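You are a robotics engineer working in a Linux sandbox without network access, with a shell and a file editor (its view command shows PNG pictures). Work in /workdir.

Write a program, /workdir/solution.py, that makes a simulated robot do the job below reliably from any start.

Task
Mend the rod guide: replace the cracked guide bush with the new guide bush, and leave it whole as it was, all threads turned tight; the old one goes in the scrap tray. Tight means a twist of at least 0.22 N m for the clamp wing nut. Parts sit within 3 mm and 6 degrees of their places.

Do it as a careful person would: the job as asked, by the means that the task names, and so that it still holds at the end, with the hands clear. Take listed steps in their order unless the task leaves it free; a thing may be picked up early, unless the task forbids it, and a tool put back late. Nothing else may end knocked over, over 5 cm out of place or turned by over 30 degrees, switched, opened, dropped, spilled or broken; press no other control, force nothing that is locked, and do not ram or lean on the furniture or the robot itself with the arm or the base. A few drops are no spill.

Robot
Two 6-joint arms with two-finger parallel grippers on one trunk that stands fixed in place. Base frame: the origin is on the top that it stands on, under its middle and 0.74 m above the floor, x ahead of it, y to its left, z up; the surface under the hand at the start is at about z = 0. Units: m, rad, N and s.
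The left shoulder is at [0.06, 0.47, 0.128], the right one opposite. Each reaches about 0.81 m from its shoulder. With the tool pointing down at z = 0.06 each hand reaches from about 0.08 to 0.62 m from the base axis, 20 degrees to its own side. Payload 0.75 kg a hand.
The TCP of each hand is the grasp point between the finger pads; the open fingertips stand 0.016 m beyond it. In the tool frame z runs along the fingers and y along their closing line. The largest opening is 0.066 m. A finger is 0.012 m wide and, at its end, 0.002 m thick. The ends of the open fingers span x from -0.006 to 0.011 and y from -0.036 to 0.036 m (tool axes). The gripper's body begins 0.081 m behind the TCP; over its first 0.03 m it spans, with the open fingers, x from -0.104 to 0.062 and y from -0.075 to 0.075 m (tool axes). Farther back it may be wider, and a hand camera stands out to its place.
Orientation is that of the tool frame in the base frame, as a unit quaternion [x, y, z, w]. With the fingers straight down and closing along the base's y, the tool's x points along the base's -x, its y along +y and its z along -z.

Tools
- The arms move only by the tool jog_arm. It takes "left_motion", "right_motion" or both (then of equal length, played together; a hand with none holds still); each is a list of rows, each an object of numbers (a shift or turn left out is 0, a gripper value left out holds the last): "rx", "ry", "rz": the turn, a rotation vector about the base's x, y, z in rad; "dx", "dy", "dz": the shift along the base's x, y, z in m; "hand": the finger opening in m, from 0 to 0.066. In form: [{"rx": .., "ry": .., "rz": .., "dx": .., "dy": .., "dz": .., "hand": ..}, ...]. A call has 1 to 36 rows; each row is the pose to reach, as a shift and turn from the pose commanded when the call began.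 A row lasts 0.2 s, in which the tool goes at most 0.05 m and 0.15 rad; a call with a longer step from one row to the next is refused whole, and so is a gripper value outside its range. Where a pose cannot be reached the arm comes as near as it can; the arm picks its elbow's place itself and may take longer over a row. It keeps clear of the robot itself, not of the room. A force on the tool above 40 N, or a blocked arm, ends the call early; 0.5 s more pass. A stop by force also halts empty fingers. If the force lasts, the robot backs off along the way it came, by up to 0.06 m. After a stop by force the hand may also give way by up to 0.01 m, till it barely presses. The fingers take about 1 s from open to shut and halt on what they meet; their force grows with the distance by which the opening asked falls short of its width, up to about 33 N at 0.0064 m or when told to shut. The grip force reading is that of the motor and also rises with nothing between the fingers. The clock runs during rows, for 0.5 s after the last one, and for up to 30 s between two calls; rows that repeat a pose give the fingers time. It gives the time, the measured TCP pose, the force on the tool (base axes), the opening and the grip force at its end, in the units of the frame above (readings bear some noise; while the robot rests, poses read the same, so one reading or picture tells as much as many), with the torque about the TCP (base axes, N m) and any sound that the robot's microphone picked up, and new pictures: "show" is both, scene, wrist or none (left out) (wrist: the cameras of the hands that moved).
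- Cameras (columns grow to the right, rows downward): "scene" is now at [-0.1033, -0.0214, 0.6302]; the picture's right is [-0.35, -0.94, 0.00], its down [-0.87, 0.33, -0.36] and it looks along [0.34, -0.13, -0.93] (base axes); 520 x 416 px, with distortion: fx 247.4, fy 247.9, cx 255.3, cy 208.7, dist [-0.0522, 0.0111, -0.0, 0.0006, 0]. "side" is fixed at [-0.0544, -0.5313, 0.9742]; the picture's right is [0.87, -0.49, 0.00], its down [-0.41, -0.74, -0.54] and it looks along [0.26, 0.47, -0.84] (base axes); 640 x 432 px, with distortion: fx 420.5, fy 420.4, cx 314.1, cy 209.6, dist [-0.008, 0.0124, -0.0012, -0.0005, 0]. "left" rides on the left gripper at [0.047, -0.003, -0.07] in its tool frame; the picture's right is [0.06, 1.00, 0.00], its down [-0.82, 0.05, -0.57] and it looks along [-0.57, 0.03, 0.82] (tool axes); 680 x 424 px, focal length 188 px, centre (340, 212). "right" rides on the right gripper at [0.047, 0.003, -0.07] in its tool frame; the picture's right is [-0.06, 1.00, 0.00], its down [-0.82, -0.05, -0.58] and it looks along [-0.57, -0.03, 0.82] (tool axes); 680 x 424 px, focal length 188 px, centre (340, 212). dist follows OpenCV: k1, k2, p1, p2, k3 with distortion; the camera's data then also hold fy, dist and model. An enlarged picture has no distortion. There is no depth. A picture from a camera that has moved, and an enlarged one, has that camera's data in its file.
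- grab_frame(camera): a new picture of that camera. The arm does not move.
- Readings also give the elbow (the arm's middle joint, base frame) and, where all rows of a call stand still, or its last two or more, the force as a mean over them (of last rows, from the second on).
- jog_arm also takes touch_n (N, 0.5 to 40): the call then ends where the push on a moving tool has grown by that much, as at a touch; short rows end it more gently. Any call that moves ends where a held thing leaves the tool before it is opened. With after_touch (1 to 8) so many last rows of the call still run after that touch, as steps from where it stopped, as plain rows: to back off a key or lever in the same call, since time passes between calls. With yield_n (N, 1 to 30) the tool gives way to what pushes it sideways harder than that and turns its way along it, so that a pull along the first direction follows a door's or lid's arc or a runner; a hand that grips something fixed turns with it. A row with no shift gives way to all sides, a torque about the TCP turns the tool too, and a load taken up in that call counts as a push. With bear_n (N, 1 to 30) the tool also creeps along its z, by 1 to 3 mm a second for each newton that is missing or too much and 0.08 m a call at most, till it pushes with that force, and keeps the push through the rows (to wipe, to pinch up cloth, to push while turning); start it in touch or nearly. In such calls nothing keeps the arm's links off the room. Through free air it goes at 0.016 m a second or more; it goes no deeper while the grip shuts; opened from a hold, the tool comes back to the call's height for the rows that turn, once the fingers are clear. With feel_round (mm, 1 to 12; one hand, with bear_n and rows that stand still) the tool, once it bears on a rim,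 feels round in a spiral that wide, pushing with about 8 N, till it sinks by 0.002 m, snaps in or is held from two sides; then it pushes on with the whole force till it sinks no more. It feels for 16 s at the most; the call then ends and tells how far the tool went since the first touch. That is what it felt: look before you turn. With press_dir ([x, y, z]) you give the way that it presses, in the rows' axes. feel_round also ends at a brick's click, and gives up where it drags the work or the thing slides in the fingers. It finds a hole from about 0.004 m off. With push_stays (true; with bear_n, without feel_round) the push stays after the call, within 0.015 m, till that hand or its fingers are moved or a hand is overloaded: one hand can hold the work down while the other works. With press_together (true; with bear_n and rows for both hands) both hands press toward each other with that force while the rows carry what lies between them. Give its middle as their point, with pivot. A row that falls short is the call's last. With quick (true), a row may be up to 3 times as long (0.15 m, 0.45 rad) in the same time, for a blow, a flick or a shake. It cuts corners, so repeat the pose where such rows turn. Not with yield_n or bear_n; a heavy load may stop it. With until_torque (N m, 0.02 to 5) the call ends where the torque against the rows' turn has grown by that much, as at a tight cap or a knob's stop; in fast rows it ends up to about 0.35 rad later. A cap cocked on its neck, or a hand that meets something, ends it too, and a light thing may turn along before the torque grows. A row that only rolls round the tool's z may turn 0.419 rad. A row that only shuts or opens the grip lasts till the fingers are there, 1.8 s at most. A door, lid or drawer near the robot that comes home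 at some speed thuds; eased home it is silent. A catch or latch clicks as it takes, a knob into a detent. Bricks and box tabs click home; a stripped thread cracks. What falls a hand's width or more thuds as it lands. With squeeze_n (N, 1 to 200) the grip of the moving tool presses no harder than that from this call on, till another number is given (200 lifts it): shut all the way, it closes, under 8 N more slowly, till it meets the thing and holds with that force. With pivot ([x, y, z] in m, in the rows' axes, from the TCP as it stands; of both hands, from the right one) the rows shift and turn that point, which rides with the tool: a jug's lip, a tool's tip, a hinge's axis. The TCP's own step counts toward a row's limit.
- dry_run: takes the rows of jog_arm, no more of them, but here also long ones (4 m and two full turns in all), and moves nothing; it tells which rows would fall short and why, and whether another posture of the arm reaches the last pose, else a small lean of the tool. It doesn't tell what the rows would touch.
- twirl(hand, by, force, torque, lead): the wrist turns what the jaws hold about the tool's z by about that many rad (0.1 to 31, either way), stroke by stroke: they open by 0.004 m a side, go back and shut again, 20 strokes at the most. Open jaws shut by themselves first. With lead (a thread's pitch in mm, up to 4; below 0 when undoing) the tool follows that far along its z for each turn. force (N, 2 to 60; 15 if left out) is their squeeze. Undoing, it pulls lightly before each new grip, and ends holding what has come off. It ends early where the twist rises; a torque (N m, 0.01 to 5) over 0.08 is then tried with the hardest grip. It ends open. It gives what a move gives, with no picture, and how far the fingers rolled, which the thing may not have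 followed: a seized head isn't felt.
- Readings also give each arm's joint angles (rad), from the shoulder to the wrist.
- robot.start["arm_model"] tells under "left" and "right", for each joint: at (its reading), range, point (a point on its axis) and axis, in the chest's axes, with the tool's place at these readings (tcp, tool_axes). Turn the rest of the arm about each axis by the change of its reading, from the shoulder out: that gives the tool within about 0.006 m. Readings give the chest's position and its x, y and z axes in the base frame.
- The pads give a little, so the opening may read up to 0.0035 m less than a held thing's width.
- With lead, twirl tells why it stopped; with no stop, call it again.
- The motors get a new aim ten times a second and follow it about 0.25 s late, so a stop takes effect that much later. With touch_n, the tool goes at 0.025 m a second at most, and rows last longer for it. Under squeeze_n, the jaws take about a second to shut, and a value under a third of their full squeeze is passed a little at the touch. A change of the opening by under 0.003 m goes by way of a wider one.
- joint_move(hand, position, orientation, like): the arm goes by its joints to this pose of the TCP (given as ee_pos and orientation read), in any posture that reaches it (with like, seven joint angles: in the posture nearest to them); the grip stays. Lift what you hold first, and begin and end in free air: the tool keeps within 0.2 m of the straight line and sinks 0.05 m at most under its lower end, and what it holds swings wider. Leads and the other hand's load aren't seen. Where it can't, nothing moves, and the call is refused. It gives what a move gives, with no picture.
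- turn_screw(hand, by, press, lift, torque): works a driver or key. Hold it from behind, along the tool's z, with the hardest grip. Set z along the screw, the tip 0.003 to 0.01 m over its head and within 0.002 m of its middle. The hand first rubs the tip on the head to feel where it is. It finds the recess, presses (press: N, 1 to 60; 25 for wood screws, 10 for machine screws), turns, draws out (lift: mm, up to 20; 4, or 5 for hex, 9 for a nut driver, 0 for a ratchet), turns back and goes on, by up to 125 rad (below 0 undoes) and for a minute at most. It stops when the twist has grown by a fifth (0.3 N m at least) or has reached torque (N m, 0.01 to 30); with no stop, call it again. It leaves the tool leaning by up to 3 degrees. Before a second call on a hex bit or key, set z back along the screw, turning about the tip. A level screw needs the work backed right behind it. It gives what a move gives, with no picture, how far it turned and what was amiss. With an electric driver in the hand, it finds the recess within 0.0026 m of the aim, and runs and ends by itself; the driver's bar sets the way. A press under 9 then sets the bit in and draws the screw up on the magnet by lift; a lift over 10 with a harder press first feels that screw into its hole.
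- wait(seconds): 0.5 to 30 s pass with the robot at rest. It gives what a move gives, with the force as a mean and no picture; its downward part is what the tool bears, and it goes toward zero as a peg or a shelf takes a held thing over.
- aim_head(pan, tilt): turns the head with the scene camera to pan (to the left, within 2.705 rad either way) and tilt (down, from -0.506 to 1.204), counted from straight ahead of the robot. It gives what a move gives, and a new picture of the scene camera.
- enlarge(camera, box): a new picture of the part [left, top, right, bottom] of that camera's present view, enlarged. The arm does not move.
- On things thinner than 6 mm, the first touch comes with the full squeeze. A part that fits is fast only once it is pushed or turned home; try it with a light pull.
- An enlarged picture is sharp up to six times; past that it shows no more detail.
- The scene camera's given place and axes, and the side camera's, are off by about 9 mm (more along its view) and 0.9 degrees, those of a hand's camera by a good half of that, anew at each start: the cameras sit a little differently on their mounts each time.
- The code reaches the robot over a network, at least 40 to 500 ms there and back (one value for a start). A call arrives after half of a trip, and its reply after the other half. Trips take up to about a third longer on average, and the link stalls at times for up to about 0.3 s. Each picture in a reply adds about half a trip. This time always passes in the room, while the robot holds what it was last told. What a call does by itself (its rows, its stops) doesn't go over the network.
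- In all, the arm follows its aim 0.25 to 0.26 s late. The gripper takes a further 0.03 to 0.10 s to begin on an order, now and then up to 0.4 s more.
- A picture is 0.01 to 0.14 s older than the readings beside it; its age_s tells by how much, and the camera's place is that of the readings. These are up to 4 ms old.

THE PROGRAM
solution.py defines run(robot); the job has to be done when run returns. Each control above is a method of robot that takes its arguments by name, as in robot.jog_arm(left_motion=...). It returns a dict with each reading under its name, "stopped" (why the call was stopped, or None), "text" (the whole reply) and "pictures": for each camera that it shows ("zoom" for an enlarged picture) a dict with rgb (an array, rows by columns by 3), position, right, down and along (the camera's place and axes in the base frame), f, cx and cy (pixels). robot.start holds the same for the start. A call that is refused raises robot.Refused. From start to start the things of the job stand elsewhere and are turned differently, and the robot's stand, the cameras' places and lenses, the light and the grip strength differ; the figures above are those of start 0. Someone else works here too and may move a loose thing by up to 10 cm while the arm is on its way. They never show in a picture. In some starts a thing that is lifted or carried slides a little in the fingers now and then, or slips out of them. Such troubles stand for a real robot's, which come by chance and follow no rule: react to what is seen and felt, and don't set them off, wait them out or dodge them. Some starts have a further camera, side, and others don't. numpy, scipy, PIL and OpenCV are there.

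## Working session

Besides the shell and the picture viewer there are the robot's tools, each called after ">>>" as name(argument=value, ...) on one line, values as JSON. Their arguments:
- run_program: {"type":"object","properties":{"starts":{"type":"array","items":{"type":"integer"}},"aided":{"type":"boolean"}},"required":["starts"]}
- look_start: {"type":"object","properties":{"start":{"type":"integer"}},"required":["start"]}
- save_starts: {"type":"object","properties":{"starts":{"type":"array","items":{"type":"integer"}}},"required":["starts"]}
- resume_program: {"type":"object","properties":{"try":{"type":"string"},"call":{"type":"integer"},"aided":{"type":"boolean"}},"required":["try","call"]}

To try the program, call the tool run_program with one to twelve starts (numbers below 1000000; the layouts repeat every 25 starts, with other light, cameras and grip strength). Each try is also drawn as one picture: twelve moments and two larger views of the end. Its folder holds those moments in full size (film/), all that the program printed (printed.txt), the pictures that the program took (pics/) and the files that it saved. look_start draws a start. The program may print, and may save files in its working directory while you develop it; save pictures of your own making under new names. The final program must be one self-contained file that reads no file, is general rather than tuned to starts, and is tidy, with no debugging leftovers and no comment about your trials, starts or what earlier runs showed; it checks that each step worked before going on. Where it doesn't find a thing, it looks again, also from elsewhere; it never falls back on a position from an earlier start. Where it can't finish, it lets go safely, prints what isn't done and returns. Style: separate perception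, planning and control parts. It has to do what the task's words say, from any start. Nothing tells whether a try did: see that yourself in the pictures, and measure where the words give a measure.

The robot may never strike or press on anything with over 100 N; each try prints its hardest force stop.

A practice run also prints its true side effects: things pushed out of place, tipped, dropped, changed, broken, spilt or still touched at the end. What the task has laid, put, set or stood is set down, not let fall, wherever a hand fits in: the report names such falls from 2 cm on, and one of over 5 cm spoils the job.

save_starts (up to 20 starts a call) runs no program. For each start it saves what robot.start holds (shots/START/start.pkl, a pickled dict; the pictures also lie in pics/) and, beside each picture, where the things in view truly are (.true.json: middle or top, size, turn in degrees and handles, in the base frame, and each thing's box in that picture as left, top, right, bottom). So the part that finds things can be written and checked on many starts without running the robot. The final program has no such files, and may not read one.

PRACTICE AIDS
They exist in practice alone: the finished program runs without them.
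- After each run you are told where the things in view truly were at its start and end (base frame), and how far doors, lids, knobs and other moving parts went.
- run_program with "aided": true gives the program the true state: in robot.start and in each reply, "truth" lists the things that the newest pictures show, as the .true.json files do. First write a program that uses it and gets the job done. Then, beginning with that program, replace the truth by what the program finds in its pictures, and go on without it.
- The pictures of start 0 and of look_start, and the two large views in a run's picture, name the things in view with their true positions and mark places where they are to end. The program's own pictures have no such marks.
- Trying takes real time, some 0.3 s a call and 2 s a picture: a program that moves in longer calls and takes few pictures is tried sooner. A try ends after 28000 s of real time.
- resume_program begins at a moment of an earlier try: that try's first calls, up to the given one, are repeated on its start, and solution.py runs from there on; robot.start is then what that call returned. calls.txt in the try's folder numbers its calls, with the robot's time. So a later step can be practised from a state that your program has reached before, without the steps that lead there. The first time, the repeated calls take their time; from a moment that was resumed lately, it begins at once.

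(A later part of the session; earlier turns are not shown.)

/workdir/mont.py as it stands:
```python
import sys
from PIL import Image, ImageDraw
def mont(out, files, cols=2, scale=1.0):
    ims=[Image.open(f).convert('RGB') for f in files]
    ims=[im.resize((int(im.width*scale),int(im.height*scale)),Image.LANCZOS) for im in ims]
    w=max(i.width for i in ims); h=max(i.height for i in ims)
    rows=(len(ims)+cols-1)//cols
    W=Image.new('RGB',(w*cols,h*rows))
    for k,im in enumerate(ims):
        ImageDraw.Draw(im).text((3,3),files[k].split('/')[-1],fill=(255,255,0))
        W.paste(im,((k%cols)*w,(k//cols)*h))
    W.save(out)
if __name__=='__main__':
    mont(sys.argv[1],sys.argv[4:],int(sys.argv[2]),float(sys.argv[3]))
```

View /workdir/tmp/a.png

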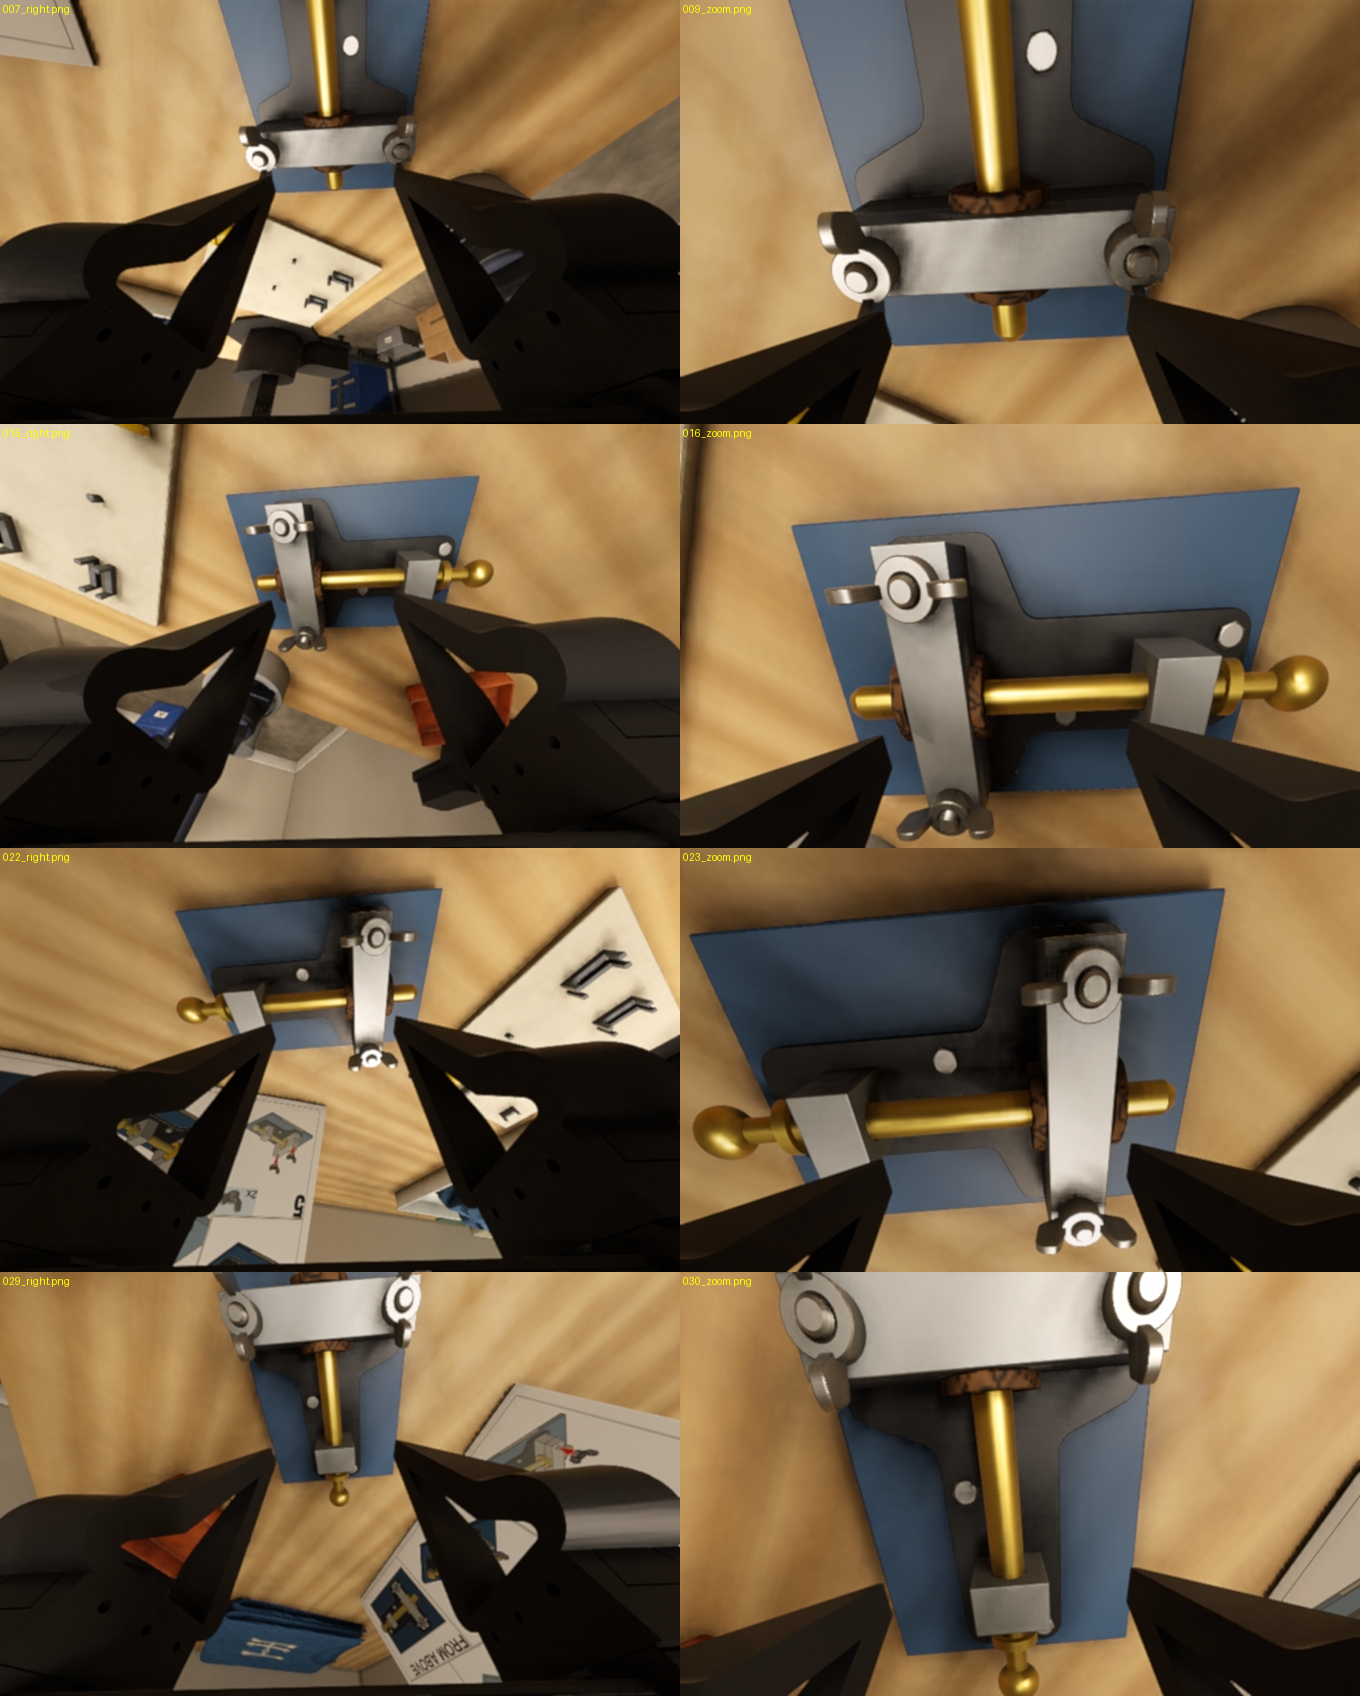

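View /workdir/tmp/b.png

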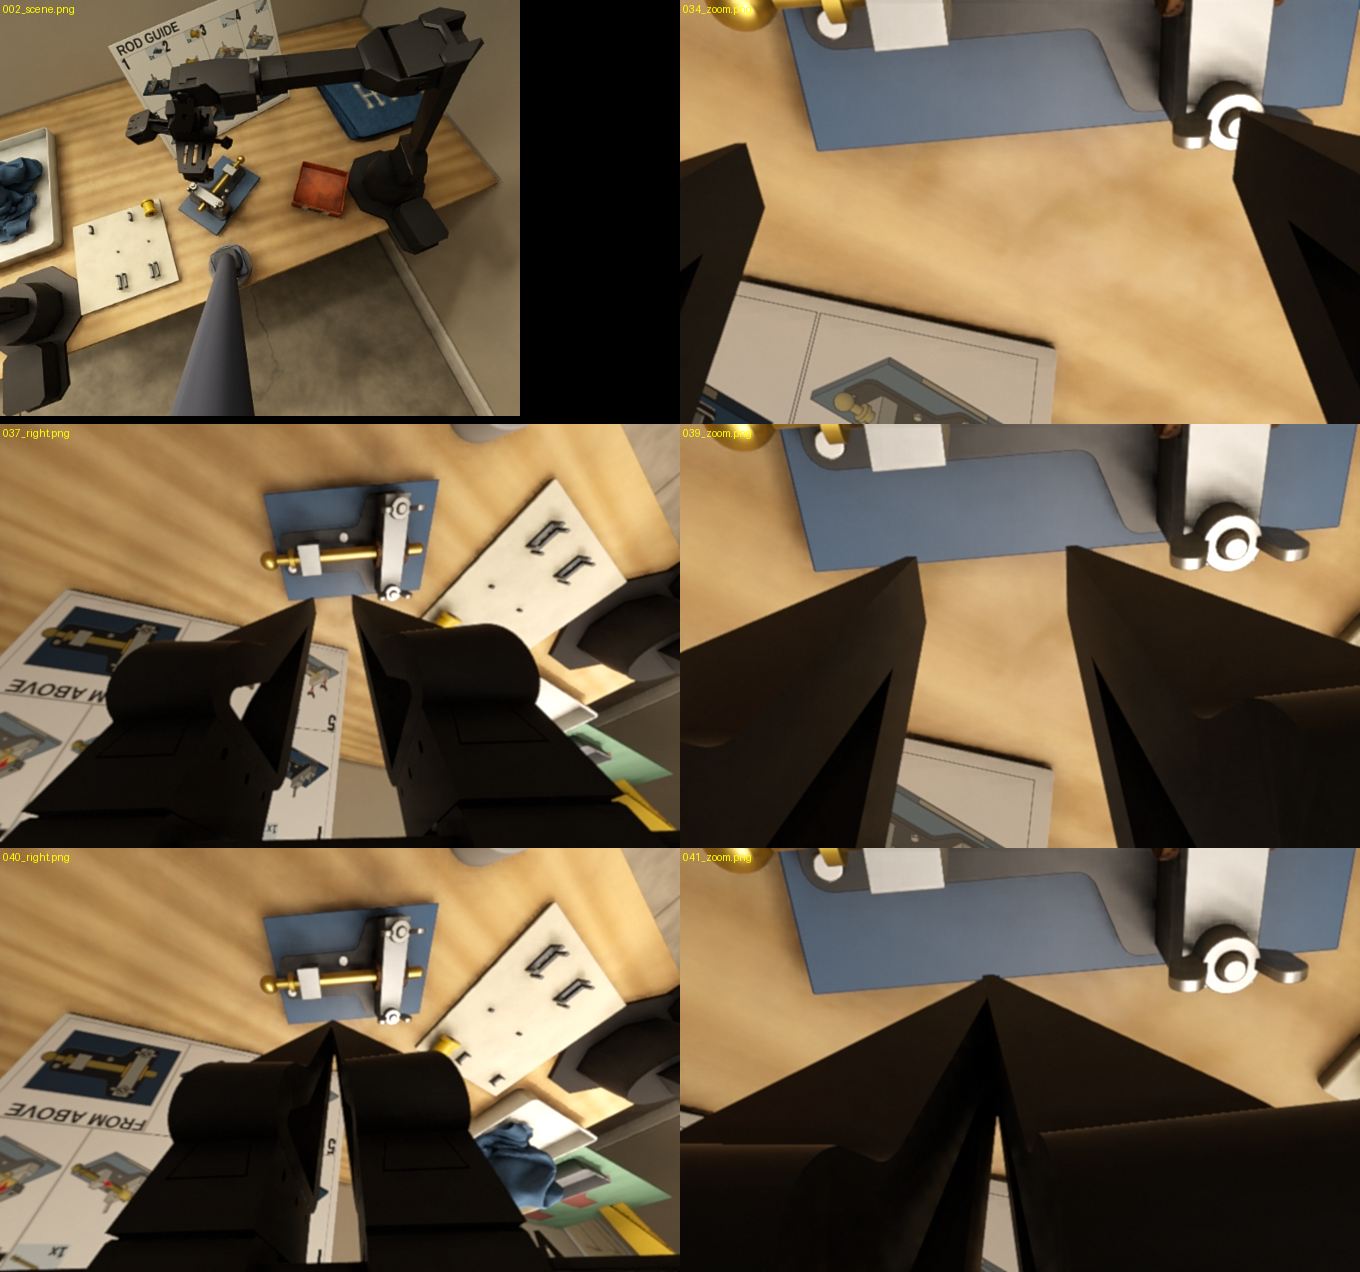

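```bash
mkdir -p /workdir/src; cd /workdir; cat > src/a_geom.py <<'EOF'
import cv2
import numpy as np
from scipy.spatial.transform import Rotation

MM = 0.001
DEG = np.pi / 180
X, Y, Z = np.eye(3)


# ----------------------------------------------------------------------------
# Geometry: poses are 4 x 4 matrices
# ----------------------------------------------------------------------------

def pose(position=(0, 0, 0), rotation=None):
    T = np.eye(4)
    T[:3, 3] = position
    if rotation is not None:
        T[:3, :3] = rotation
    return T


def turn(vector):
    return Rotation.from_rotvec(np.asarray(vector, float)).as_matrix()


def turn_vector(rotation):
    return Rotation.from_matrix(rotation[:3, :3]).as_rotvec()


def flat_pose(x, y, z=0.0, yaw=0.0):
    return pose((x, y, z), turn(Z * yaw))


def inv(T):
    R = T[:3, :3].T
    return pose(-R @ T[:3, 3], R)


def apply(T, points):
    return np.asarray(points, float) @ T[:3, :3].T + T[:3, 3]


def nudge(step):
    """Small motion (shift, turn) as a pose."""
    return pose(step[:3], turn(step[3:]))


def difference(A, B):
    """The motion (shift, turn) in the axes of A that leads from A to B."""
    D = inv(A) @ B
    return np.r_[D[:3, 3], turn_vector(D)]


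def unit(v):
    v = np.asarray(v, float)
    return v / np.maximum(np.linalg.norm(v, axis=-1, keepdims=True), 1e-12)


def norm(v):
    return float(np.linalg.norm(v))


def wrap(angle, period=2 * np.pi):
    return (angle + period / 2) % period - period / 2


def heading(vector):
    return float(np.arctan2(vector[1], vector[0]))


def pointing_down(yaw):
    """Tool axes with the fingers straight down and the tool's x at this heading."""
    c, s = np.cos(yaw), np.sin(yaw)
    return np.array([[c, s, 0], [s, -c, 0], [0, 0, -1.0]])


def between(a, b):
    """The least rotation that takes direction a to direction b."""
    axis = np.cross(unit(a), unit(b))
    return turn(unit(axis) * np.arctan2(norm(axis), unit(a) @ unit(b)))

EOF
cat > src/b_shapes.py <<'EOF'

# ----------------------------------------------------------------------------
# Shapes: each gives its edges as seen from an eye, and tells what it hides
# ----------------------------------------------------------------------------

SKIN = 0.35 * MM


def line_points(a, b, step):
    a, b = np.asarray(a, float), np.asarray(b, float)
    n = max(1, int(round(norm(b - a) / step)))
    t = (np.arange(n) + 0.5)[:, None] / n
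    return a + t * (b - a), np.tile(unit(b - a), (n, 1))


def ring_points(centre, axis, radius, step):
    u = unit(np.cross(axis, X if abs(axis[0]) < 0.9 else Y))
    v = np.cross(axis, u)
    n = max(10, int(2 * np.pi * radius / step))
    a = (np.arange(n) + 0.5)[:, None] * 2 * np.pi / n
    return centre + radius * (np.cos(a) * u + np.sin(a) * v), np.cos(a) * v - np.sin(a) * u


def joined(pieces):
    pieces = list(pieces)
    if not pieces:
        return np.zeros((0, 3)), np.zeros((0, 3))
    return np.vstack([p for p, _ in pieces]), np.vstack([t for _, t in pieces])


class Lines:
    """Free edges that hide nothing."""

    def __init__(self, segments):
        self.segments = [(np.asarray(a, float), np.asarray(b, float)) for a, b in segments]

    def edges(self, eye, step):
        return joined(line_points(a, b, step) for a, b in self.segments)

    def hides(self, eye, points):
        return np.zeros(len(points), bool)


class Prism(Lines):
    """A convex outline, drawn out along a vector."""

    def __init__(self, outline, along, ribs=True, drawn=True):
        low = np.asarray(outline, float)
        along = np.asarray(along, float)
        high = low + along
        following = np.roll(low, -1, axis=0)
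        segments = list(zip(low, following)) + list(zip(high, following + along))
        super().__init__((segments + (list(zip(low, high)) if ribs else [])) if drawn else [])
        normals = np.vstack([unit(np.cross(following - low, along)), unit(along), unit(along)])
        anchors = np.vstack([low, low[0], high[0]])
        middle = low.mean(0) + along / 2
        self.normals = normals * np.sign(((anchors - middle) * normals).sum(1))[:, None]
        self.offsets = (self.normals * anchors).sum(1) - SKIN

    def hides(self, eye, points):
        slope = (points - eye) @ self.normals.T
        slope = np.where(np.abs(slope) < 1e-12, 1e-12, slope)
        t = (self.offsets - self.normals @ eye) / slope
        enter = np.where(slope < 0, t, 0).max(1)
        leave = np.where(slope > 0, t, 1).min(1)
        return np.maximum(enter, 0) < np.minimum(leave, 1)


def box(x, y, z, drawn=True):
    corners = [(x[0], y[0], z[0]), (x[1], y[0], z[0]), (x[1], y[1], z[0]), (x[0], y[1], z[0])]
    return Prism(corners, (0, 0, z[1] - z[0]), drawn=drawn)


class Cylinder:
    def __init__(self, a, b, radius, rims=(True, True), sides=True):
        self.a, self.b = np.asarray(a, float), np.asarray(b, float)
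        self.radius, self.rims, self.sides = radius, rims, sides
        self.axis, self.length = unit(self.b - self.a), norm(self.b - self.a)

    def edges(self, eye, step):
        pieces = [ring_points(c, self.axis, self.radius, step)
                  for c, shown in zip((self.a, self.b), self.rims) if shown]
        out = eye - self.a - self.axis * ((eye - self.a) @ self.axis)
        if self.sides and norm(out) > 1.5 * self.radius:
            c = self.radius / norm(out)
            for side in (-1, 1):
                n = c * unit(out) + side * np.sqrt(1 - c * c) * np.cross(self.axis, unit(out))
                pieces.append(line_points(self.a + self.radius * n, self.b + self.radius * n, step))
        return joined(pieces)

    def hides(self, eye, points):
        o, d = eye - self.a, points - eye
        oa, da = o @ self.axis, d @ self.axis
        op, dp = o - oa * self.axis, d - da[:, None] * self.axis
        A, B = (dp * dp).sum(1) + 1e-15, dp @ op
        root = B * B - A * (op @ op - (self.radius - SKIN) ** 2)
        half = np.sqrt(np.maximum(root, 0))
        da = np.where(np.abs(da) < 1e-12, 1e-12, da)
        t0, t1 = (SKIN - oa) / da, (self.length - SKIN - oa) / da
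        enter = np.maximum(np.maximum((-B - half) / A, np.minimum(t0, t1)), 0)
        leave = np.minimum(np.minimum((-B + half) / A, np.maximum(t0, t1)), 1)
        return (root > 0) & (enter < leave)


class Ring(Lines):
    """A circular edge that hides nothing."""

    def __init__(self, centre, axis, radius):
        self.centre, self.axis, self.radius = np.asarray(centre, float), axis, radius

    def edges(self, eye, step):
        return ring_points(self.centre, self.axis, self.radius, step)


class Ball:
    def __init__(self, centre, radius):
        self.centre, self.radius = np.asarray(centre, float), radius

    def edges(self, eye, step):
        c = min(self.radius / norm(eye - self.centre), 0.99)
        axis = unit(eye - self.centre)
        return ring_points(self.centre + axis * c * self.radius, axis, self.radius * np.sqrt(1 - c * c), step)

    def hides(self, eye, points):
        d = points - eye
        t = np.clip(d @ (self.centre - eye) / (d * d).sum(1), 0, 1)
        return np.linalg.norm(eye + t[:, None] * d - self.centre, axis=1) < self.radius - SKIN


class Body:
    """Shapes that move as one."""

    def __init__(self, *shapes):
        self.shapes = shapes

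    def edges(self, eye, step):
        return joined(s.edges(eye, step) for s in self.shapes)

    def hides(self, eye, points):
        hidden = np.zeros(len(points), bool)
        for s in self.shapes:
            hidden |= s.hides(eye, points)
        return hidden


class Placed:
    """A body at a pose, itself usable as a shape."""

    def __init__(self, body, T, drawn=True):
        self.body, self.T, self.back, self.drawn = body, T, inv(T), drawn

    def edges(self, eye, step):
        if not self.drawn:
            return joined([])
        points, tangents = self.body.edges(apply(self.back, eye), step)
        return apply(self.T, points), tangents @ self.T[:3, :3].T

    def hides(self, eye, points):
        return self.body.hides(apply(self.back, eye), apply(self.back, points))

EOF
cat > lib.py <<'EOF'
import glob, pickle, json
exec(''.join(open(f).read() for f in sorted(glob.glob('/workdir/src/[a-y]_*.py'))))
from PIL import Image
def loadpic(path):
    d=json.load(open(path.replace('.png','.json')))
    d={k:(np.array(v) if isinstance(v,list) else v) for k,v in d.items()}
    d['rgb']=np.array(Image.open(path).convert('RGB'))
    return d
EOF
cat runs/003_start0/pics/016_zoom.json; echo; cat runs/003_start0/pics/015_right.json; echo; cat runs/002_start0/pics/005_zoom.json
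python3 - <<'EOF'
exec(open('/workdir/lib.py').read())
# pixel convention: compare a native picture with its enlargement
a=loadpic('runs/003_start0/pics/037_right.png'); z=loadpic('runs/003_start0/pics/039_zoom.png')
print(z['f'],z['cx'],z['cy'])
small=cv2.resize(z['rgb'].astype(np.float32).mean(2),(170,106),interpolation=cv2.INTER_AREA)
crop=a['rgb'].astype(np.float32).mean(2)[140:246,255:425]
w=np.eye(2,3,dtype=np.float32)
print(cv2.findTransformECC(cv2.GaussianBlur(small,(0,0),1),crop,w,cv2.MOTION_AFFINE))
EOF
```

```text
{"position": [0.242, -0.0096, 0.1902], "right": [0.5316, -0.847, 0.0017], "down": [-0.693, -0.4338, 0.5758], "along": [-0.487, -0.3073, -0.8176], "f": 375.9, "cx": 340.0, "cy": 384.0, "age_s": 0.035}
{"position": [0.2421, -0.0097, 0.1903], "right": [0.5314, -0.8471, 0.0016], "down": [-0.6928, -0.4335, 0.5763], "along": [-0.4875, -0.3074, -0.8172], "f": 188.0, "cx": 340.0, "cy": 212.0, "age_s": 0.054}
{"position": [-0.0544, -0.5313, 0.9742], "right": [0.873, -0.4877, 0.0], "down": [-0.4115, -0.7366, -0.5368], "along": [0.2618, 0.4686, -0.8437], "f": 2150.1, "cx": 366.3, "cy": 125.7, "age_s": 0.029}751.8 340.0 288.0
(0.9953064346744296, array([[ 9.9936432e-01,  4.0190592e-03, -9.3171492e-02],
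       [-3.5368808e-04,  1.0006220e+00,  2.1844572e-01]], dtype=float32))
```

```bash
cd /workdir; cat > src/d_view.py <<'EOF'

# ----------------------------------------------------------------------------
# Perception: pictures, and fitting a body's edges to them
# ----------------------------------------------------------------------------

class View:
    """One picture, free of distortion, with its camera's pose as the robot reads it."""

    def __init__(self, picture):
        rgb = np.ascontiguousarray(picture["rgb"])
        self.f, self.centre = float(picture["f"]), np.array([picture["cx"], picture["cy"]]) - 0.5
        if picture.get("dist") is not None:
            cx, cy = self.centre
            given = np.array([[self.f, 0, cx], [0, picture.get("fy", self.f), cy], [0, 0, 1]])
            wanted = np.array([[self.f, 0, cx], [0, self.f, cy], [0, 0, 1]])
            rgb = cv2.undistort(rgb, given, np.asarray(picture["dist"], float), None, wanted)
        axes = np.column_stack([picture["right"], picture["down"], picture["along"]])
        self.read = pose(picture["position"], Rotation.from_matrix(axes).as_matrix())
        self.rgb = rgb
        self.size = np.array(rgb.shape[1::-1])
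        self.smooth = cv2.GaussianBlur(rgb.astype(np.float32), (0, 0), 0.6)
        self.blocked = np.zeros(rgb.shape[:2], np.uint8)
        self._slopes = {}

    def project(self, points):
        points = np.asarray(points, float)
        return points[..., :2] / np.maximum(points[..., 2:], 1e-4) * self.f + self.centre

    def rays(self, pixels):
        flat = (np.asarray(pixels, float) - self.centre) / self.f
        return np.concatenate([flat, np.ones(flat.shape[:-1] + (1,))], axis=-1)

    def on_level(self, camera, pixels, height):
        """Where the rays of these pixels meet a level plane, with the camera at that pose."""
        rays = self.rays(pixels) @ camera[:3, :3].T
        return camera[:3, 3] + rays * ((height - camera[2, 3]) / np.minimum(rays[..., 2:], -1e-6))

    def sample(self, image, pixels):
        pixels = np.asarray(pixels, np.float32)
        return cv2.remap(image, pixels[..., 0], pixels[..., 1], cv2.INTER_LINEAR,
                         borderMode=cv2.BORDER_REPLICATE)

    def free(self, pixels, margin=3):
        inside = ((pixels >= margin) & (pixels < self.size - 1 - margin)).all(-1)
        at = np.clip(np.round(pixels), 0, self.size - 1).astype(int)
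        return inside & (self.blocked[at[..., 1], at[..., 0]] == 0)

    def edge_maps(self, blur):
        """For eight directions of the edge's normal, how near each pixel is to such an edge."""
        if blur not in self._slopes:
            image = cv2.GaussianBlur(self.smooth, (0, 0), 0.8)
            gx, gy = cv2.Sobel(image, -1, 1, 0) / 8, cv2.Sobel(image, -1, 0, 1) / 8
            xx, yy, xy = (gx * gx).sum(2), (gy * gy).sum(2), (gx * gy).sum(2)
            direction = 0.5 * np.arctan2(2 * xy, xx - yy)
            strength = np.sqrt(xx + yy) / (6 + 0.06 * image.mean(2))
            strength = np.clip(2 * strength - 0.5, 0, 1) * (self.blocked == 0)
            disc = cv2.getStructuringElement(cv2.MORPH_ELLIPSE, (2 * (blur // 2) + 1,) * 2)
            maps = []
            for k in range(8):
                near = np.exp(-(wrap(direction - k * np.pi / 8, np.pi) / 0.33) ** 2)
                spread = cv2.dilate((strength * near).astype(np.float32), disc)
                maps.append(cv2.GaussianBlur(spread, (0, 0), 0.4 * blur + 0.3))
            self._slopes[blur] = np.array(maps)
        return self._slopes[blur]


class Outline:
    """The edge points of a body that a view shows, with the body at pose T in the camera's axes."""

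    def __init__(self, view, body, T, others=(), spacing=4.0):
        eye = inv(T)[:3, 3]
        step = max(spacing * norm(eye) / view.f, 0.5 * MM)
        points, tangents = body.edges(eye, step)
        keep = (apply(T, points)[:, 2] > 0.015) & view.free(view.project(apply(T, points)))
        points, tangents = points[keep], tangents[keep]
        keep = np.abs((unit(points - eye) * tangents).sum(1)) < 0.93
        for shape in (body, *others):
            keep &= ~shape.hides(eye, points)
        self.view, self.points, self.tangents = view, points[keep], tangents[keep]

    def at(self, T):
        """Pixels of the points and the edges' normals there."""
        pixels = self.view.project(apply(T, self.points))
        along = unit(self.view.project(apply(T, self.points + 1e-4 * self.tangents)) - pixels)
        return pixels, np.column_stack([-along[:, 1], along[:, 0]])

    def score(self, T, blur):
        """Mean edge evidence under the outline, 0 to 1."""
        if len(self.points) == 0:
            return 0.0
        pixels, normals = self.at(T)
        bins = np.round(np.arctan2(normals[:, 1], normals[:, 0]) * 8 / np.pi).astype(int) % 8
        at = np.clip(np.round(pixels), 0, self.view.size - 1).astype(int)
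        return float(self.view.edge_maps(blur)[bins, at[:, 1], at[:, 0]].mean())

    def best_shift(self, T, reach, stride, blur):
        """The shift in pixels under which the outline finds most evidence, and that evidence."""
        pixels, normals = self.at(T)
        bins = np.round(np.arctan2(normals[:, 1], normals[:, 0]) * 8 / np.pi).astype(int) % 8
        steps = np.arange(-(reach // stride), reach // stride + 1) * stride
        at = np.round(pixels).astype(int)
        columns = np.clip(at[:, 0, None, None] + steps[None, None, :], 0, self.view.size[0] - 1)
        rows = np.clip(at[:, 1, None, None] + steps[None, :, None], 0, self.view.size[1] - 1)
        evidence = self.view.edge_maps(blur)[bins[:, None, None], rows, columns].mean(0)
        row, column = np.unravel_index(evidence.argmax(), evidence.shape)
        return np.array([steps[column], steps[row]], float), float(evidence.max())

    def search(self, T, reach):
        """Looks along each normal for an edge: its pixel, the normal and a weight (0 if none)."""
        view = self.view
        pixels, normals = self.at(T)
        offsets = np.arange(-reach - 1.5, reach + 1.6, 0.5)
        line = pixels[:, None] + offsets[None, :, None] * normals[:, None]
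        along = np.column_stack([normals[:, 1], -normals[:, 0]])[:, None]
        profile = sum(view.sample(view.smooth, line + k * along) for k in (-1.5, 0, 1.5)) / 3
        slope = np.linalg.norm(profile[:, 2:] - profile[:, :-2], axis=2)
        left, middle, right = slope[:, :-2], slope[:, 1:-1], slope[:, 2:]
        strength = middle / (5 + 0.05 * profile[:, 2:-2].mean(2))
        peak = (middle > left) & (middle >= right) & (strength > 0.45) & view.free(line[:, 2:-2], 1)
        offsets = offsets[2:-2]
        merit = peak * np.minimum(strength, 2.5) * np.exp(-0.5 * (offsets / (0.7 * reach)) ** 2)
        rows, best = np.arange(len(pixels)), merit.argmax(1)
        a, b, c = left[rows, best], middle[rows, best], right[rows, best]
        found = offsets[best] + 0.25 * (a - c) / np.minimum(a - 2 * b + c, -1e-6) * peak[rows, best]
        weight = peak[rows, best] * np.minimum(strength[rows, best] / 1.5, 1)
        return pixels + found[:, None] * normals, normals, weight

    def misfit(self, T, targets, normals):
        """Distances from the found edges in pixels, and their change with a small motion of the body."""
        q = apply(T, self.points)
        residual = ((self.view.project(q) - targets) * normals).sum(1)
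        gradient = np.column_stack([normals, -(normals * q[:, :2]).sum(1) / q[:, 2]]) * self.view.f / q[:, 2:]
        gradient = gradient @ T[:3, :3]
        return residual, np.hstack([gradient, np.cross(self.points, gradient)])


class Fit:
    """Result of fitting: pose in the camera's axes, share of edges met, and the pose's spread."""

    def __init__(self, T, share=0.0, count=0, information=None):
        self.T, self.share, self.count = T, share, count
        self.information = np.zeros((6, 6)) if information is None else information


def refine(view, body, T, spread, others=(), reaches=(6, 4, 2.5, 2), prior=None, spacing=4.0):
    """Fits the body's pose to the picture's edges.

    spread: how far each of the six motions, in the body's axes, may lie from the prior pose.
    others: shapes in the body's axes that may hide it.
    """
    prior = T if prior is None else prior
    stiffness = np.diag(1 / np.asarray(spread, float) ** 2) if np.ndim(spread) == 1 else spread
    anchor = T
    for reach in reaches:
        moved = inv(T) @ anchor
        outline = Outline(view, body, T, [Placed(o, moved) for o in others], spacing)
        if len(outline.points) < 8:
            return Fit(T)
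        targets, normals, weight = outline.search(T, reach)
        for scale in (0.6 * reach, 0.4 * reach, 0.25 * reach):
            residual, jacobian = outline.misfit(T, targets, normals)
            w = weight / (1 + (residual / scale) ** 2) ** 2 / max(1.0, 0.5 * reach) ** 2
            information = jacobian.T @ (w[:, None] * jacobian)
            pull = jacobian.T @ (w * residual) + stiffness @ difference(prior, T)
            T = T @ nudge(-np.linalg.solve(information + stiffness, pull))
    met = (weight > 0) & (np.abs(outline.misfit(T, targets, normals)[0]) < 1.0)
    return Fit(T, float(met.mean()), int(met.sum()), information)

EOF
cat > calib_model.py <<'EOF'
exec(open('/workdir/lib.py').read())
P0=dict(px=100,py=65,pz=10,bz=13,sx0=-52,sx1=-28,sy=54,cz=59,stud=42,sr=4,stop=75,nr=9,nz=69,
        rx0=48,rx1=72,ry=15,rz=57,rr=6,tip=-80,ballx=102,ballr=11,col0=76,col1=80,colr=10,fl=17.5,fr=17,ft=4,az=42,
        ny=26,ex=96,wx=-15,wy=59,dx0=5,lx=-62)
def build(p):
    q={k:v*MM for k,v in p.items()}; g=type('o',(),q)
    sh=[box((-g.px,g.px),(-g.py,g.py),(0,g.pz)),
        box((g.sx0,g.sx1),(-g.sy,g.sy),(g.bz,g.az)),box((g.sx0,g.sx1),(-g.sy,g.sy),(g.az,g.cz)),
        box((g.rx0,g.rx1),(-g.ry,g.ry),(g.bz,g.rz)),
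        Cylinder((g.tip+0.003,0,g.az),(g.ballx,0,g.az),g.rr,rims=(False,False)),
        Cylinder((g.col0,0,g.az),(g.col1,0,g.az),g.colr),Ball((g.ballx,0,g.az),g.ballr),
        Lines([((g.dx0+.008,s*g.ny,g.bz),(g.ex-.01,s*g.ny,g.bz)) for s in (-1,1)]+[((g.ex,-.015,g.bz),(g.ex,.015,g.bz)),((g.lx,-.045,g.bz),(g.lx,.045,g.bz))]+[((g.lx+.01,s*g.wy,g.bz),(g.wx-.008,s*g.wy,g.bz)) for s in (-1,1)])]
    for s in (-1,1):
        sh+= [Cylinder((-.04,s*g.stud,g.cz),(-.04,s*g.stud,g.nz),g.nr),Cylinder((-.04,s*g.stud,g.nz),(-.04,s*g.stud,g.stop),g.sr,rims=(False,True),sides=True),
              Cylinder((-.04+s*(g.fl-g.ft),0,g.az),(-.04+s*g.fl,0,g.az),g.fr)]
    return Body(*sh)
def draw(view,body,T,others=(),scale=2,img=None,col=(0,255,0)):
    im=cv2.resize(view.rgb,None,fx=scale,fy=scale,interpolation=cv2.INTER_CUBIC) if img is None else img
    o=Outline(view,body,T,others,2.0)
    for u in (o.at(T)[0]+0.5)*scale-0.5:
        x,y=np.round(u).astype(int); im[max(y,0):y+1,max(x,0):x+1]=col
    return im
def coarse(view,body,T,reach=40):
    best=(-1,T)
    for roll in np.arange(-6,6.1,1.5)*DEG:
        T1=pose(rotation=turn(Z*roll))@T
        o=Outline(view,body,T1,(),6)
        sh,e=o.best_shift(T1,reach,3,5)
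        if e>best[0]:
            c=o.at(T1)[0].mean(0)
            best=(e,pose(rotation=between(view.rays(c),view.rays(c+sh)))@T1)
    return best[1]
def darkmask(v):
    m=(v.smooth.max(2)<35).astype(np.uint8)
    m=cv2.morphologyEx(m,cv2.MORPH_OPEN,np.ones((7,7),np.uint8))
    n,l,st,_=cv2.connectedComponentsWithStats(m)
    keep=[i for i in range(1,n) if st[i,1]+st[i,3]>=m.shape[0]-1 and st[i,4]>1500]
    v.blocked=cv2.dilate(np.isin(l,keep).astype(np.uint8),np.ones((9,9),np.uint8))
if __name__=='__main__':
    G=flat_pose(0.198,-0.034,0,-55*DEG)
    files=['runs/002_start0/pics/002_zoom.png','runs/002_start0/pics/005_zoom.png','runs/003_start0/pics/016_zoom.png','runs/003_start0/pics/023_zoom.png']
    b=build(P0); out=[]
    for k,f in enumerate(files):
        v=View(loadpic(f)); 
        if k>1: darkmask(v)
        T=coarse(v,b,inv(v.read)@G,60)
        r=refine(v,b,T,[.01]*3+[.05]*3,reaches=(10,8,6,4,3,2))
        print(f,r.share,r.count)
        Image.fromarray(draw(v,b,r.T)).save(f'tmp/o{k}.png')
EOF
python3 calib_model.py; python3 mont.py tmp/a.png 1 1 tmp/o1.png tmp/o2.png
```

```text
runs/002_start0/pics/002_zoom.png 0.6592797783933518 714
runs/002_start0/pics/005_zoom.png 0.6205389657683904 852
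runs/003_start0/pics/016_zoom.png 0.3663265306122449 359
runs/003_start0/pics/023_zoom.png 0.375 381
```

View /workdir/tmp/a.png

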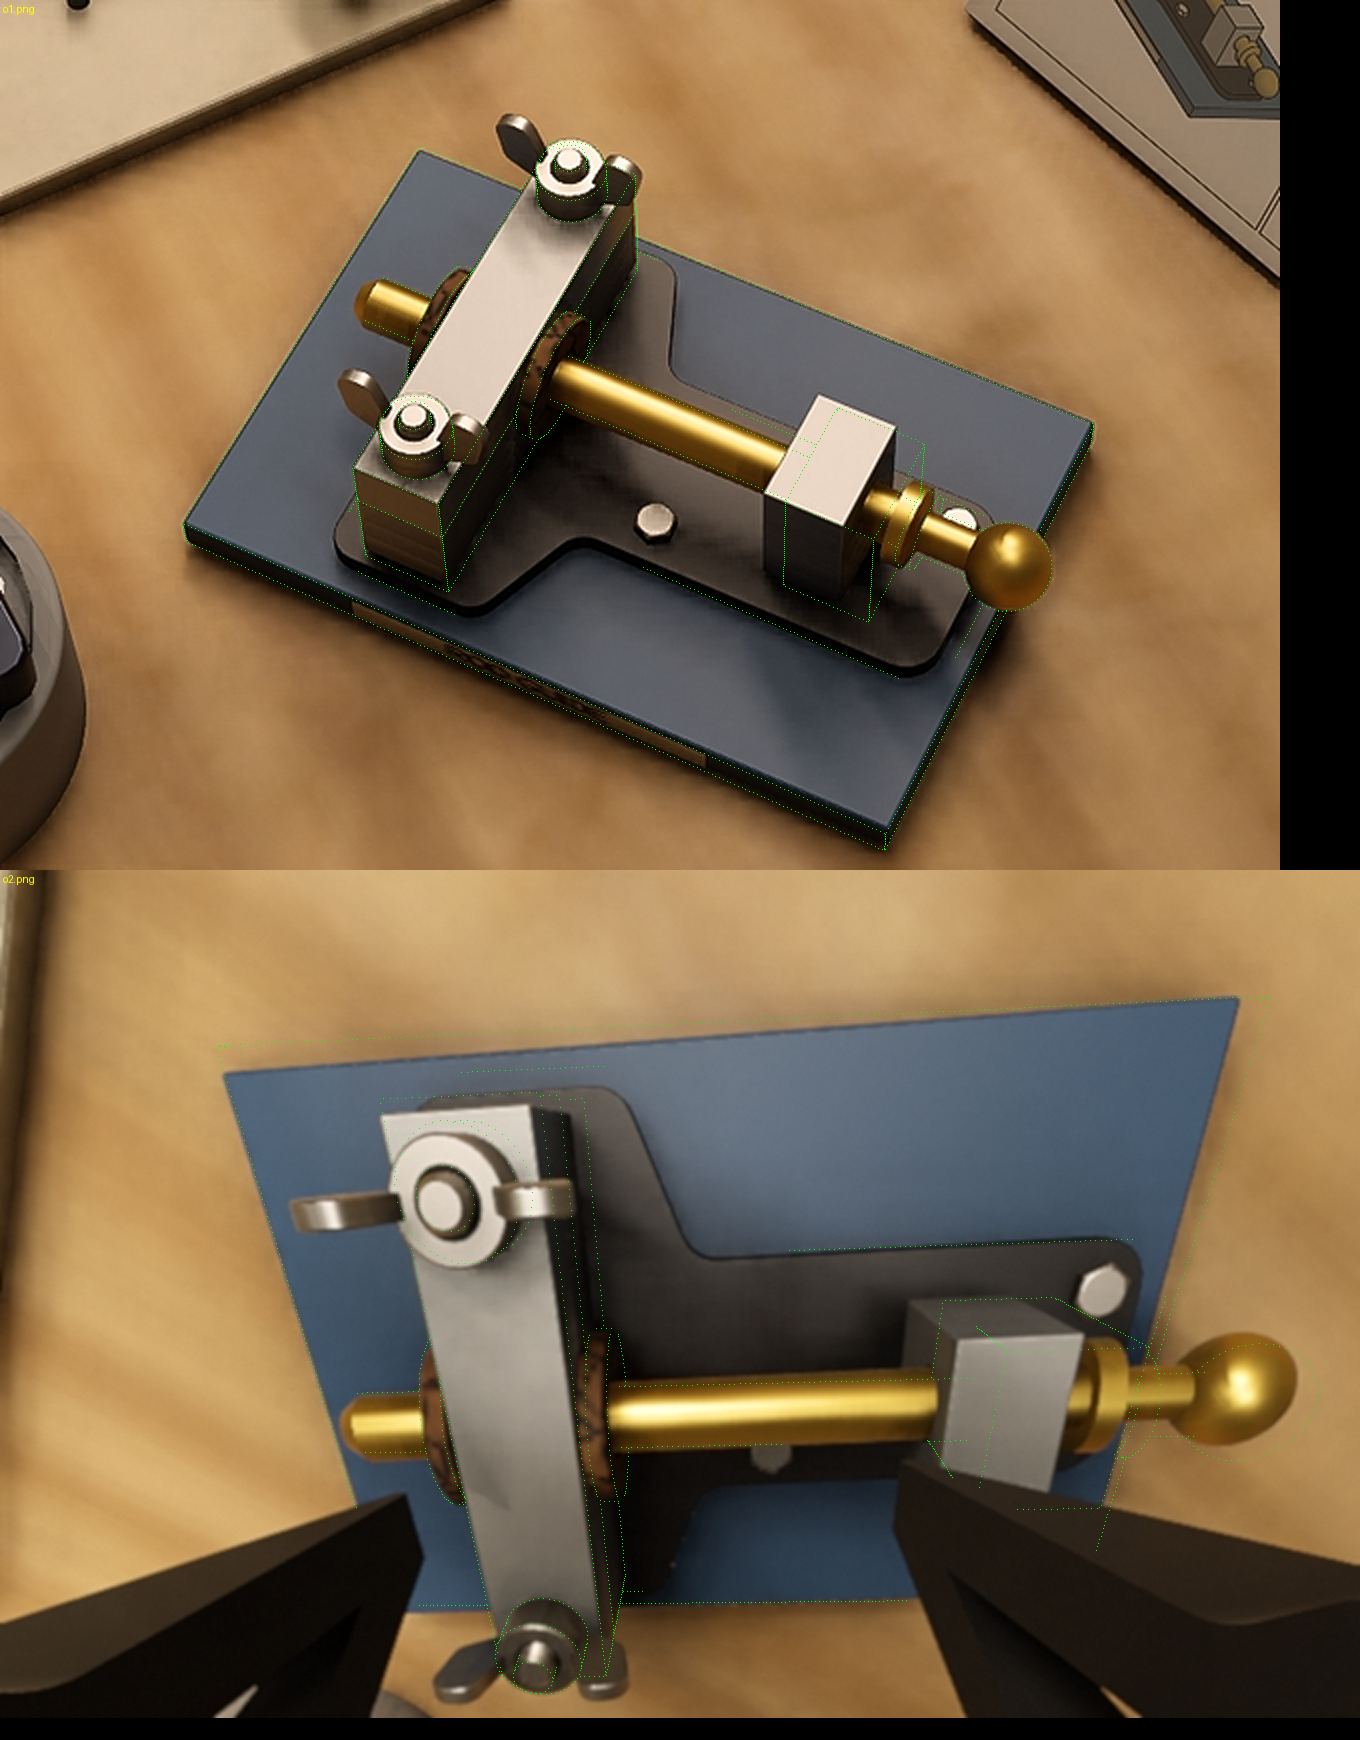

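```bash
cd /workdir; cat > bundle.py <<'EOF'
exec(open('/workdir/calib_model.py').read().split("if __name__")[0])
def multistart(v,b,T,n=12,reach=60):
    rng=np.random.default_rng(0); best=None
    for i in range(n):
        T1=pose(rng.normal(0,0.005,3)*(i>0))@T
        T1=coarse(v,b,T1,reach)
        r=refine(v,b,T1,[.01]*3+[.08]*3,reaches=(14,10,8,6,4,3,2),spacing=8)
        if best is None or r.share>best.share: best=r
    return best
def bundle(views,Ts,build,P,free,reaches=(5,4,3,2.5,2,2),spacing=3.0,fixT=False,verbose=True):
    P=dict(P); Ts=list(Ts); m=len(free)
    for reach in reaches:
        b=build(P); bs=[build({**P,k:P[k]+1e-4}) for k in free]
        data=[]
        for v,T in zip(views,Ts):
            eye=inv(T)[:3,3]; step=max(spacing*norm(eye)/v.f,0.5*MM)
            p0,t0=b.edges(eye,step); o=Outline(v,b,T,(),spacing)
            from scipy.spatial import cKDTree
            idx=cKDTree(np.c_[p0,t0]).query(np.c_[o.points,o.tangents])[1]
            D=[]
            for bb in bs:
                p1=bb.edges(eye,step)[0]
                D.append((p1-p0)[idx]/1e-4 if p1.shape==p0.shape else np.zeros((len(idx),3)))
            tg,n,w=o.search(T,reach); data.append([o,np.stack(D,2),tg,n,w])
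        for sc in (0.6*reach,0.4*reach,0.3*reach):
            N=m+6*len(views); H=np.zeros((N,N)); g=np.zeros(N)
            for i,((o,D,tg,n,w),T) in enumerate(zip(data,Ts)):
                r,J=o.misfit(T,tg,n); Jp=np.einsum('ni,nim->nm',J[:,:3],D)
                ww=w/(1+(r/sc)**2)**2; JJ=np.c_[Jp,J]; ii=np.r_[np.arange(m),m+6*i+np.arange(6)]
                H[np.ix_(ii,ii)]+=JJ.T@(ww[:,None]*JJ); g[ii]+=JJ.T@(ww*r)
            H+=np.diag(np.r_[np.ones(m)*1.0,np.tile([1e4]*3+[1e2]*3,len(views))*(1e12 if fixT else 1)])
            d=-np.linalg.solve(H,g)
            for j,k in enumerate(free): P[k]+=d[j]
            for i in range(len(views)):
                Ts[i]=Ts[i]@nudge(d[m+6*i:m+6*i+6]); data[i][0].points=data[i][0].points+data[i][1]@d[:m]
    C=np.sqrt(np.diag(np.linalg.inv(H)))
    if verbose: print(' '.join(f'{k}={P[k]:.2f}({C[j]:.2f})' for j,k in enumerate(free)))
    return P,Ts
if __name__=='__main__':
    G=flat_pose(0.198,-0.034,0,-55*DEG)
    P={**P0,'rx0':43,'rx1':64,'col0':72,'col1':76,'rz':58,'pz':8,'bz':11,'ex':92}
    files=['runs/002_start0/pics/002_zoom.png','runs/002_start0/pics/005_zoom.png']+[f'runs/003_start0/pics/{i:03d}_zoom.png' for i in (5,9,12,16,20,23,27,30)]+[f'runs/003_start0/pics/{i:03d}_right.png' for i in (2,4,7,11,15,19,22,26,29,33)]
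    views=[];Ts=[]
    for k,f in enumerate(files):
        v=View(loadpic(f)); 
        if k>1: darkmask(v)
        r=multistart(v,build(P),inv(v.read)@G,6)
        views.append(v);Ts.append(r.T); print(f,round(r.share,2),r.count)
    free=[k for k in P if k not in('px','py','tip','dx0','wx','az','sx0')]+['sx0','py']
    P,Ts=bundle(views,Ts,build,P,free,reaches=(8,6,5,4,3,2.5,2))
    for i,(v,T) in enumerate(zip(views,Ts)):
        r=multistart(v,build(P),inv(v.read)@G,4); r0=refine(v,build(P),T,[.01]*3+[.08]*3)
        if r0.share>r.share: r=r0
        Ts[i]=r.T
        d=difference(v.read,G@inv(r.T)); print(files[i][-14:],round(r.share,2),np.round(d[:3]*1e3,1),np.round(d[3:]/DEG,2))
    P,Ts=bundle(views,Ts,build,P,free)
    pickle.dump((files,P,Ts),open('tmp/bundle.pkl','wb'))
    for k in (0,5,7): Image.fromarray(draw(views[k],build(P),Ts[k])).save(f'tmp/o{k}.png')
EOF
time python3 bundle.py; python3 mont.py tmp/a.png 1 1 tmp/o5.png tmp/o7.png
```

```text
runs/002_start0/pics/002_zoom.png 0.62 340
runs/002_start0/pics/005_zoom.png 0.69 484
runs/003_start0/pics/005_zoom.png 0.58 202
runs/003_start0/pics/009_zoom.png 0.57 207
runs/003_start0/pics/012_zoom.png 0.57 208
runs/003_start0/pics/016_zoom.png 0.56 267
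runs/003_start0/pics/020_zoom.png 0.55 265
runs/003_start0/pics/023_zoom.png 0.54 280
runs/003_start0/pics/027_zoom.png 0.31 116
runs/003_start0/pics/030_zoom.png 0.33 119
runs/003_start0/pics/002_right.png 0.62 152
runs/003_start0/pics/004_right.png 0.68 142
runs/003_start0/pics/007_right.png 0.58 122
runs/003_start0/pics/011_right.png 0.69 175
runs/003_start0/pics/015_right.png 0.64 174
runs/003_start0/pics/019_right.png 0.56 153
runs/003_start0/pics/022_right.png 0.62 181
runs/003_start0/pics/026_right.png 0.67 198
runs/003_start0/pics/029_right.png 0.48 108
runs/003_start0/pics/033_right.png 0.73 159
pz=12.36(0.07) bz=18.34(0.09) sx1=-28.16(0.02) sy=54.01(0.04) cz=59.57(0.08) stud=42.22(0.03) sr=4.04(0.04) stop=78.05(0.14) nr=8.66(0.02) nz=71.61(0.08) rx0=42.59(0.05) rx1=64.36(0.05) ry=15.86(0.03) rz=58.12(0.09) rr=7.02(0.02) ballx=102.90(0.10) ballr=10.83(0.05) col0=72.52(0.06) col1=77.71(0.07) colr=10.95(0.05) fl=17.54(0.03) fr=17.09(0.06) ft=4.52(0.05) ny=26.09(0.03) ex=92.36(0.09) wy=58.17(0.05) lx=-63.03(0.07) sx0=-51.93(0.03) py=64.82(0.02)
s/002_zoom.png 0.9 [12.   1.8  9.8] [ 0.   -0.87  0.29]
s/005_zoom.png 0.88 [ 10.1   0.4 -11.2] [ 0.59 -0.43  0.25]
s/005_zoom.png 0.8 [ 5.8  9.7 -1.9] [-2.89 -0.84 -0.43]
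s/009_zoom.png 0.8 [ 7.2  8.9 -1.2] [-3.14 -1.23 -0.5 ]
s/012_zoom.png 0.87 [-0.2 10.2 -2.6] [-1.07 -2.3  -1.33]
s/016_zoom.png 0.81 [-5.2  7.4 -7.4] [ 1.42 -1.96 -1.  ]
s/020_zoom.png 0.81 [11.5  4.7 -4.8] [-3.45  0.75  0.9 ]
s/023_zoom.png 0.83 [11.   0.4 -9.6] [-1.8   2.35  2.06]
s/027_zoom.png 0.34 [-6.8  8.6 -2.8] [-2.09  0.92  0.82]
s/030_zoom.png 0.44 [ 0.4 15.2 -6. ] [6.73 1.51 1.66]
/002_right.png 0.78 [11.5  4.3 -5.8] [-3.05  1.35  1.24]
/004_right.png 0.79 [ 6.7  9.2 -2. ] [-3.02 -1.03 -0.57]
/007_right.png 0.8 [ 7.3  8.9 -1.2] [-3.13 -1.25 -0.49]
/011_right.png 0.86 [-0.4 10.  -2.9] [-1.18 -2.24 -1.33]
/015_right.png 0.84 [-5.1  7.6 -7.6] [ 1.45 -1.98 -0.99]
/019_right.png 0.81 [11.4  4.9 -4.8] [-3.4   0.8   0.94]
/022_right.png 0.76 [11.3  0.8 -9.5] [-1.71  2.26  2.05]
/026_right.png 0.82 [  6.1  -2.8 -13.7] [0.2  2.69 2.23]
/029_right.png 0.52 [ 0.1 11.3 -7.2] [5.65 1.68 1.56]
/033_right.png 0.83 [10.4  0.7 -9.2] [-2.    2.44  1.83]
pz=12.39(0.07) bz=18.41(0.09) sx1=-28.19(0.02) sy=54.00(0.04) cz=59.58(0.08) stud=42.22(0.03) sr=4.04(0.04) stop=78.04(0.13) nr=8.65(0.02) nz=71.66(0.08) rx0=42.57(0.05) rx1=64.34(0.05) ry=15.87(0.03) rz=58.14(0.09) rr=7.01(0.02) ballx=102.92(0.09) ballr=10.84(0.05) col0=72.52(0.06) col1=77.72(0.07) colr=10.94(0.05) fl=17.60(0.03) fr=17.02(0.06) ft=4.66(0.05) ny=26.09(0.03) ex=92.35(0.10) wy=58.17(0.05) lx=-63.07(0.08) sx0=-51.93(0.03) py=64.82(0.02)
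real	0m52.360s
user	0m52.969s
sys	0m0.498s
```

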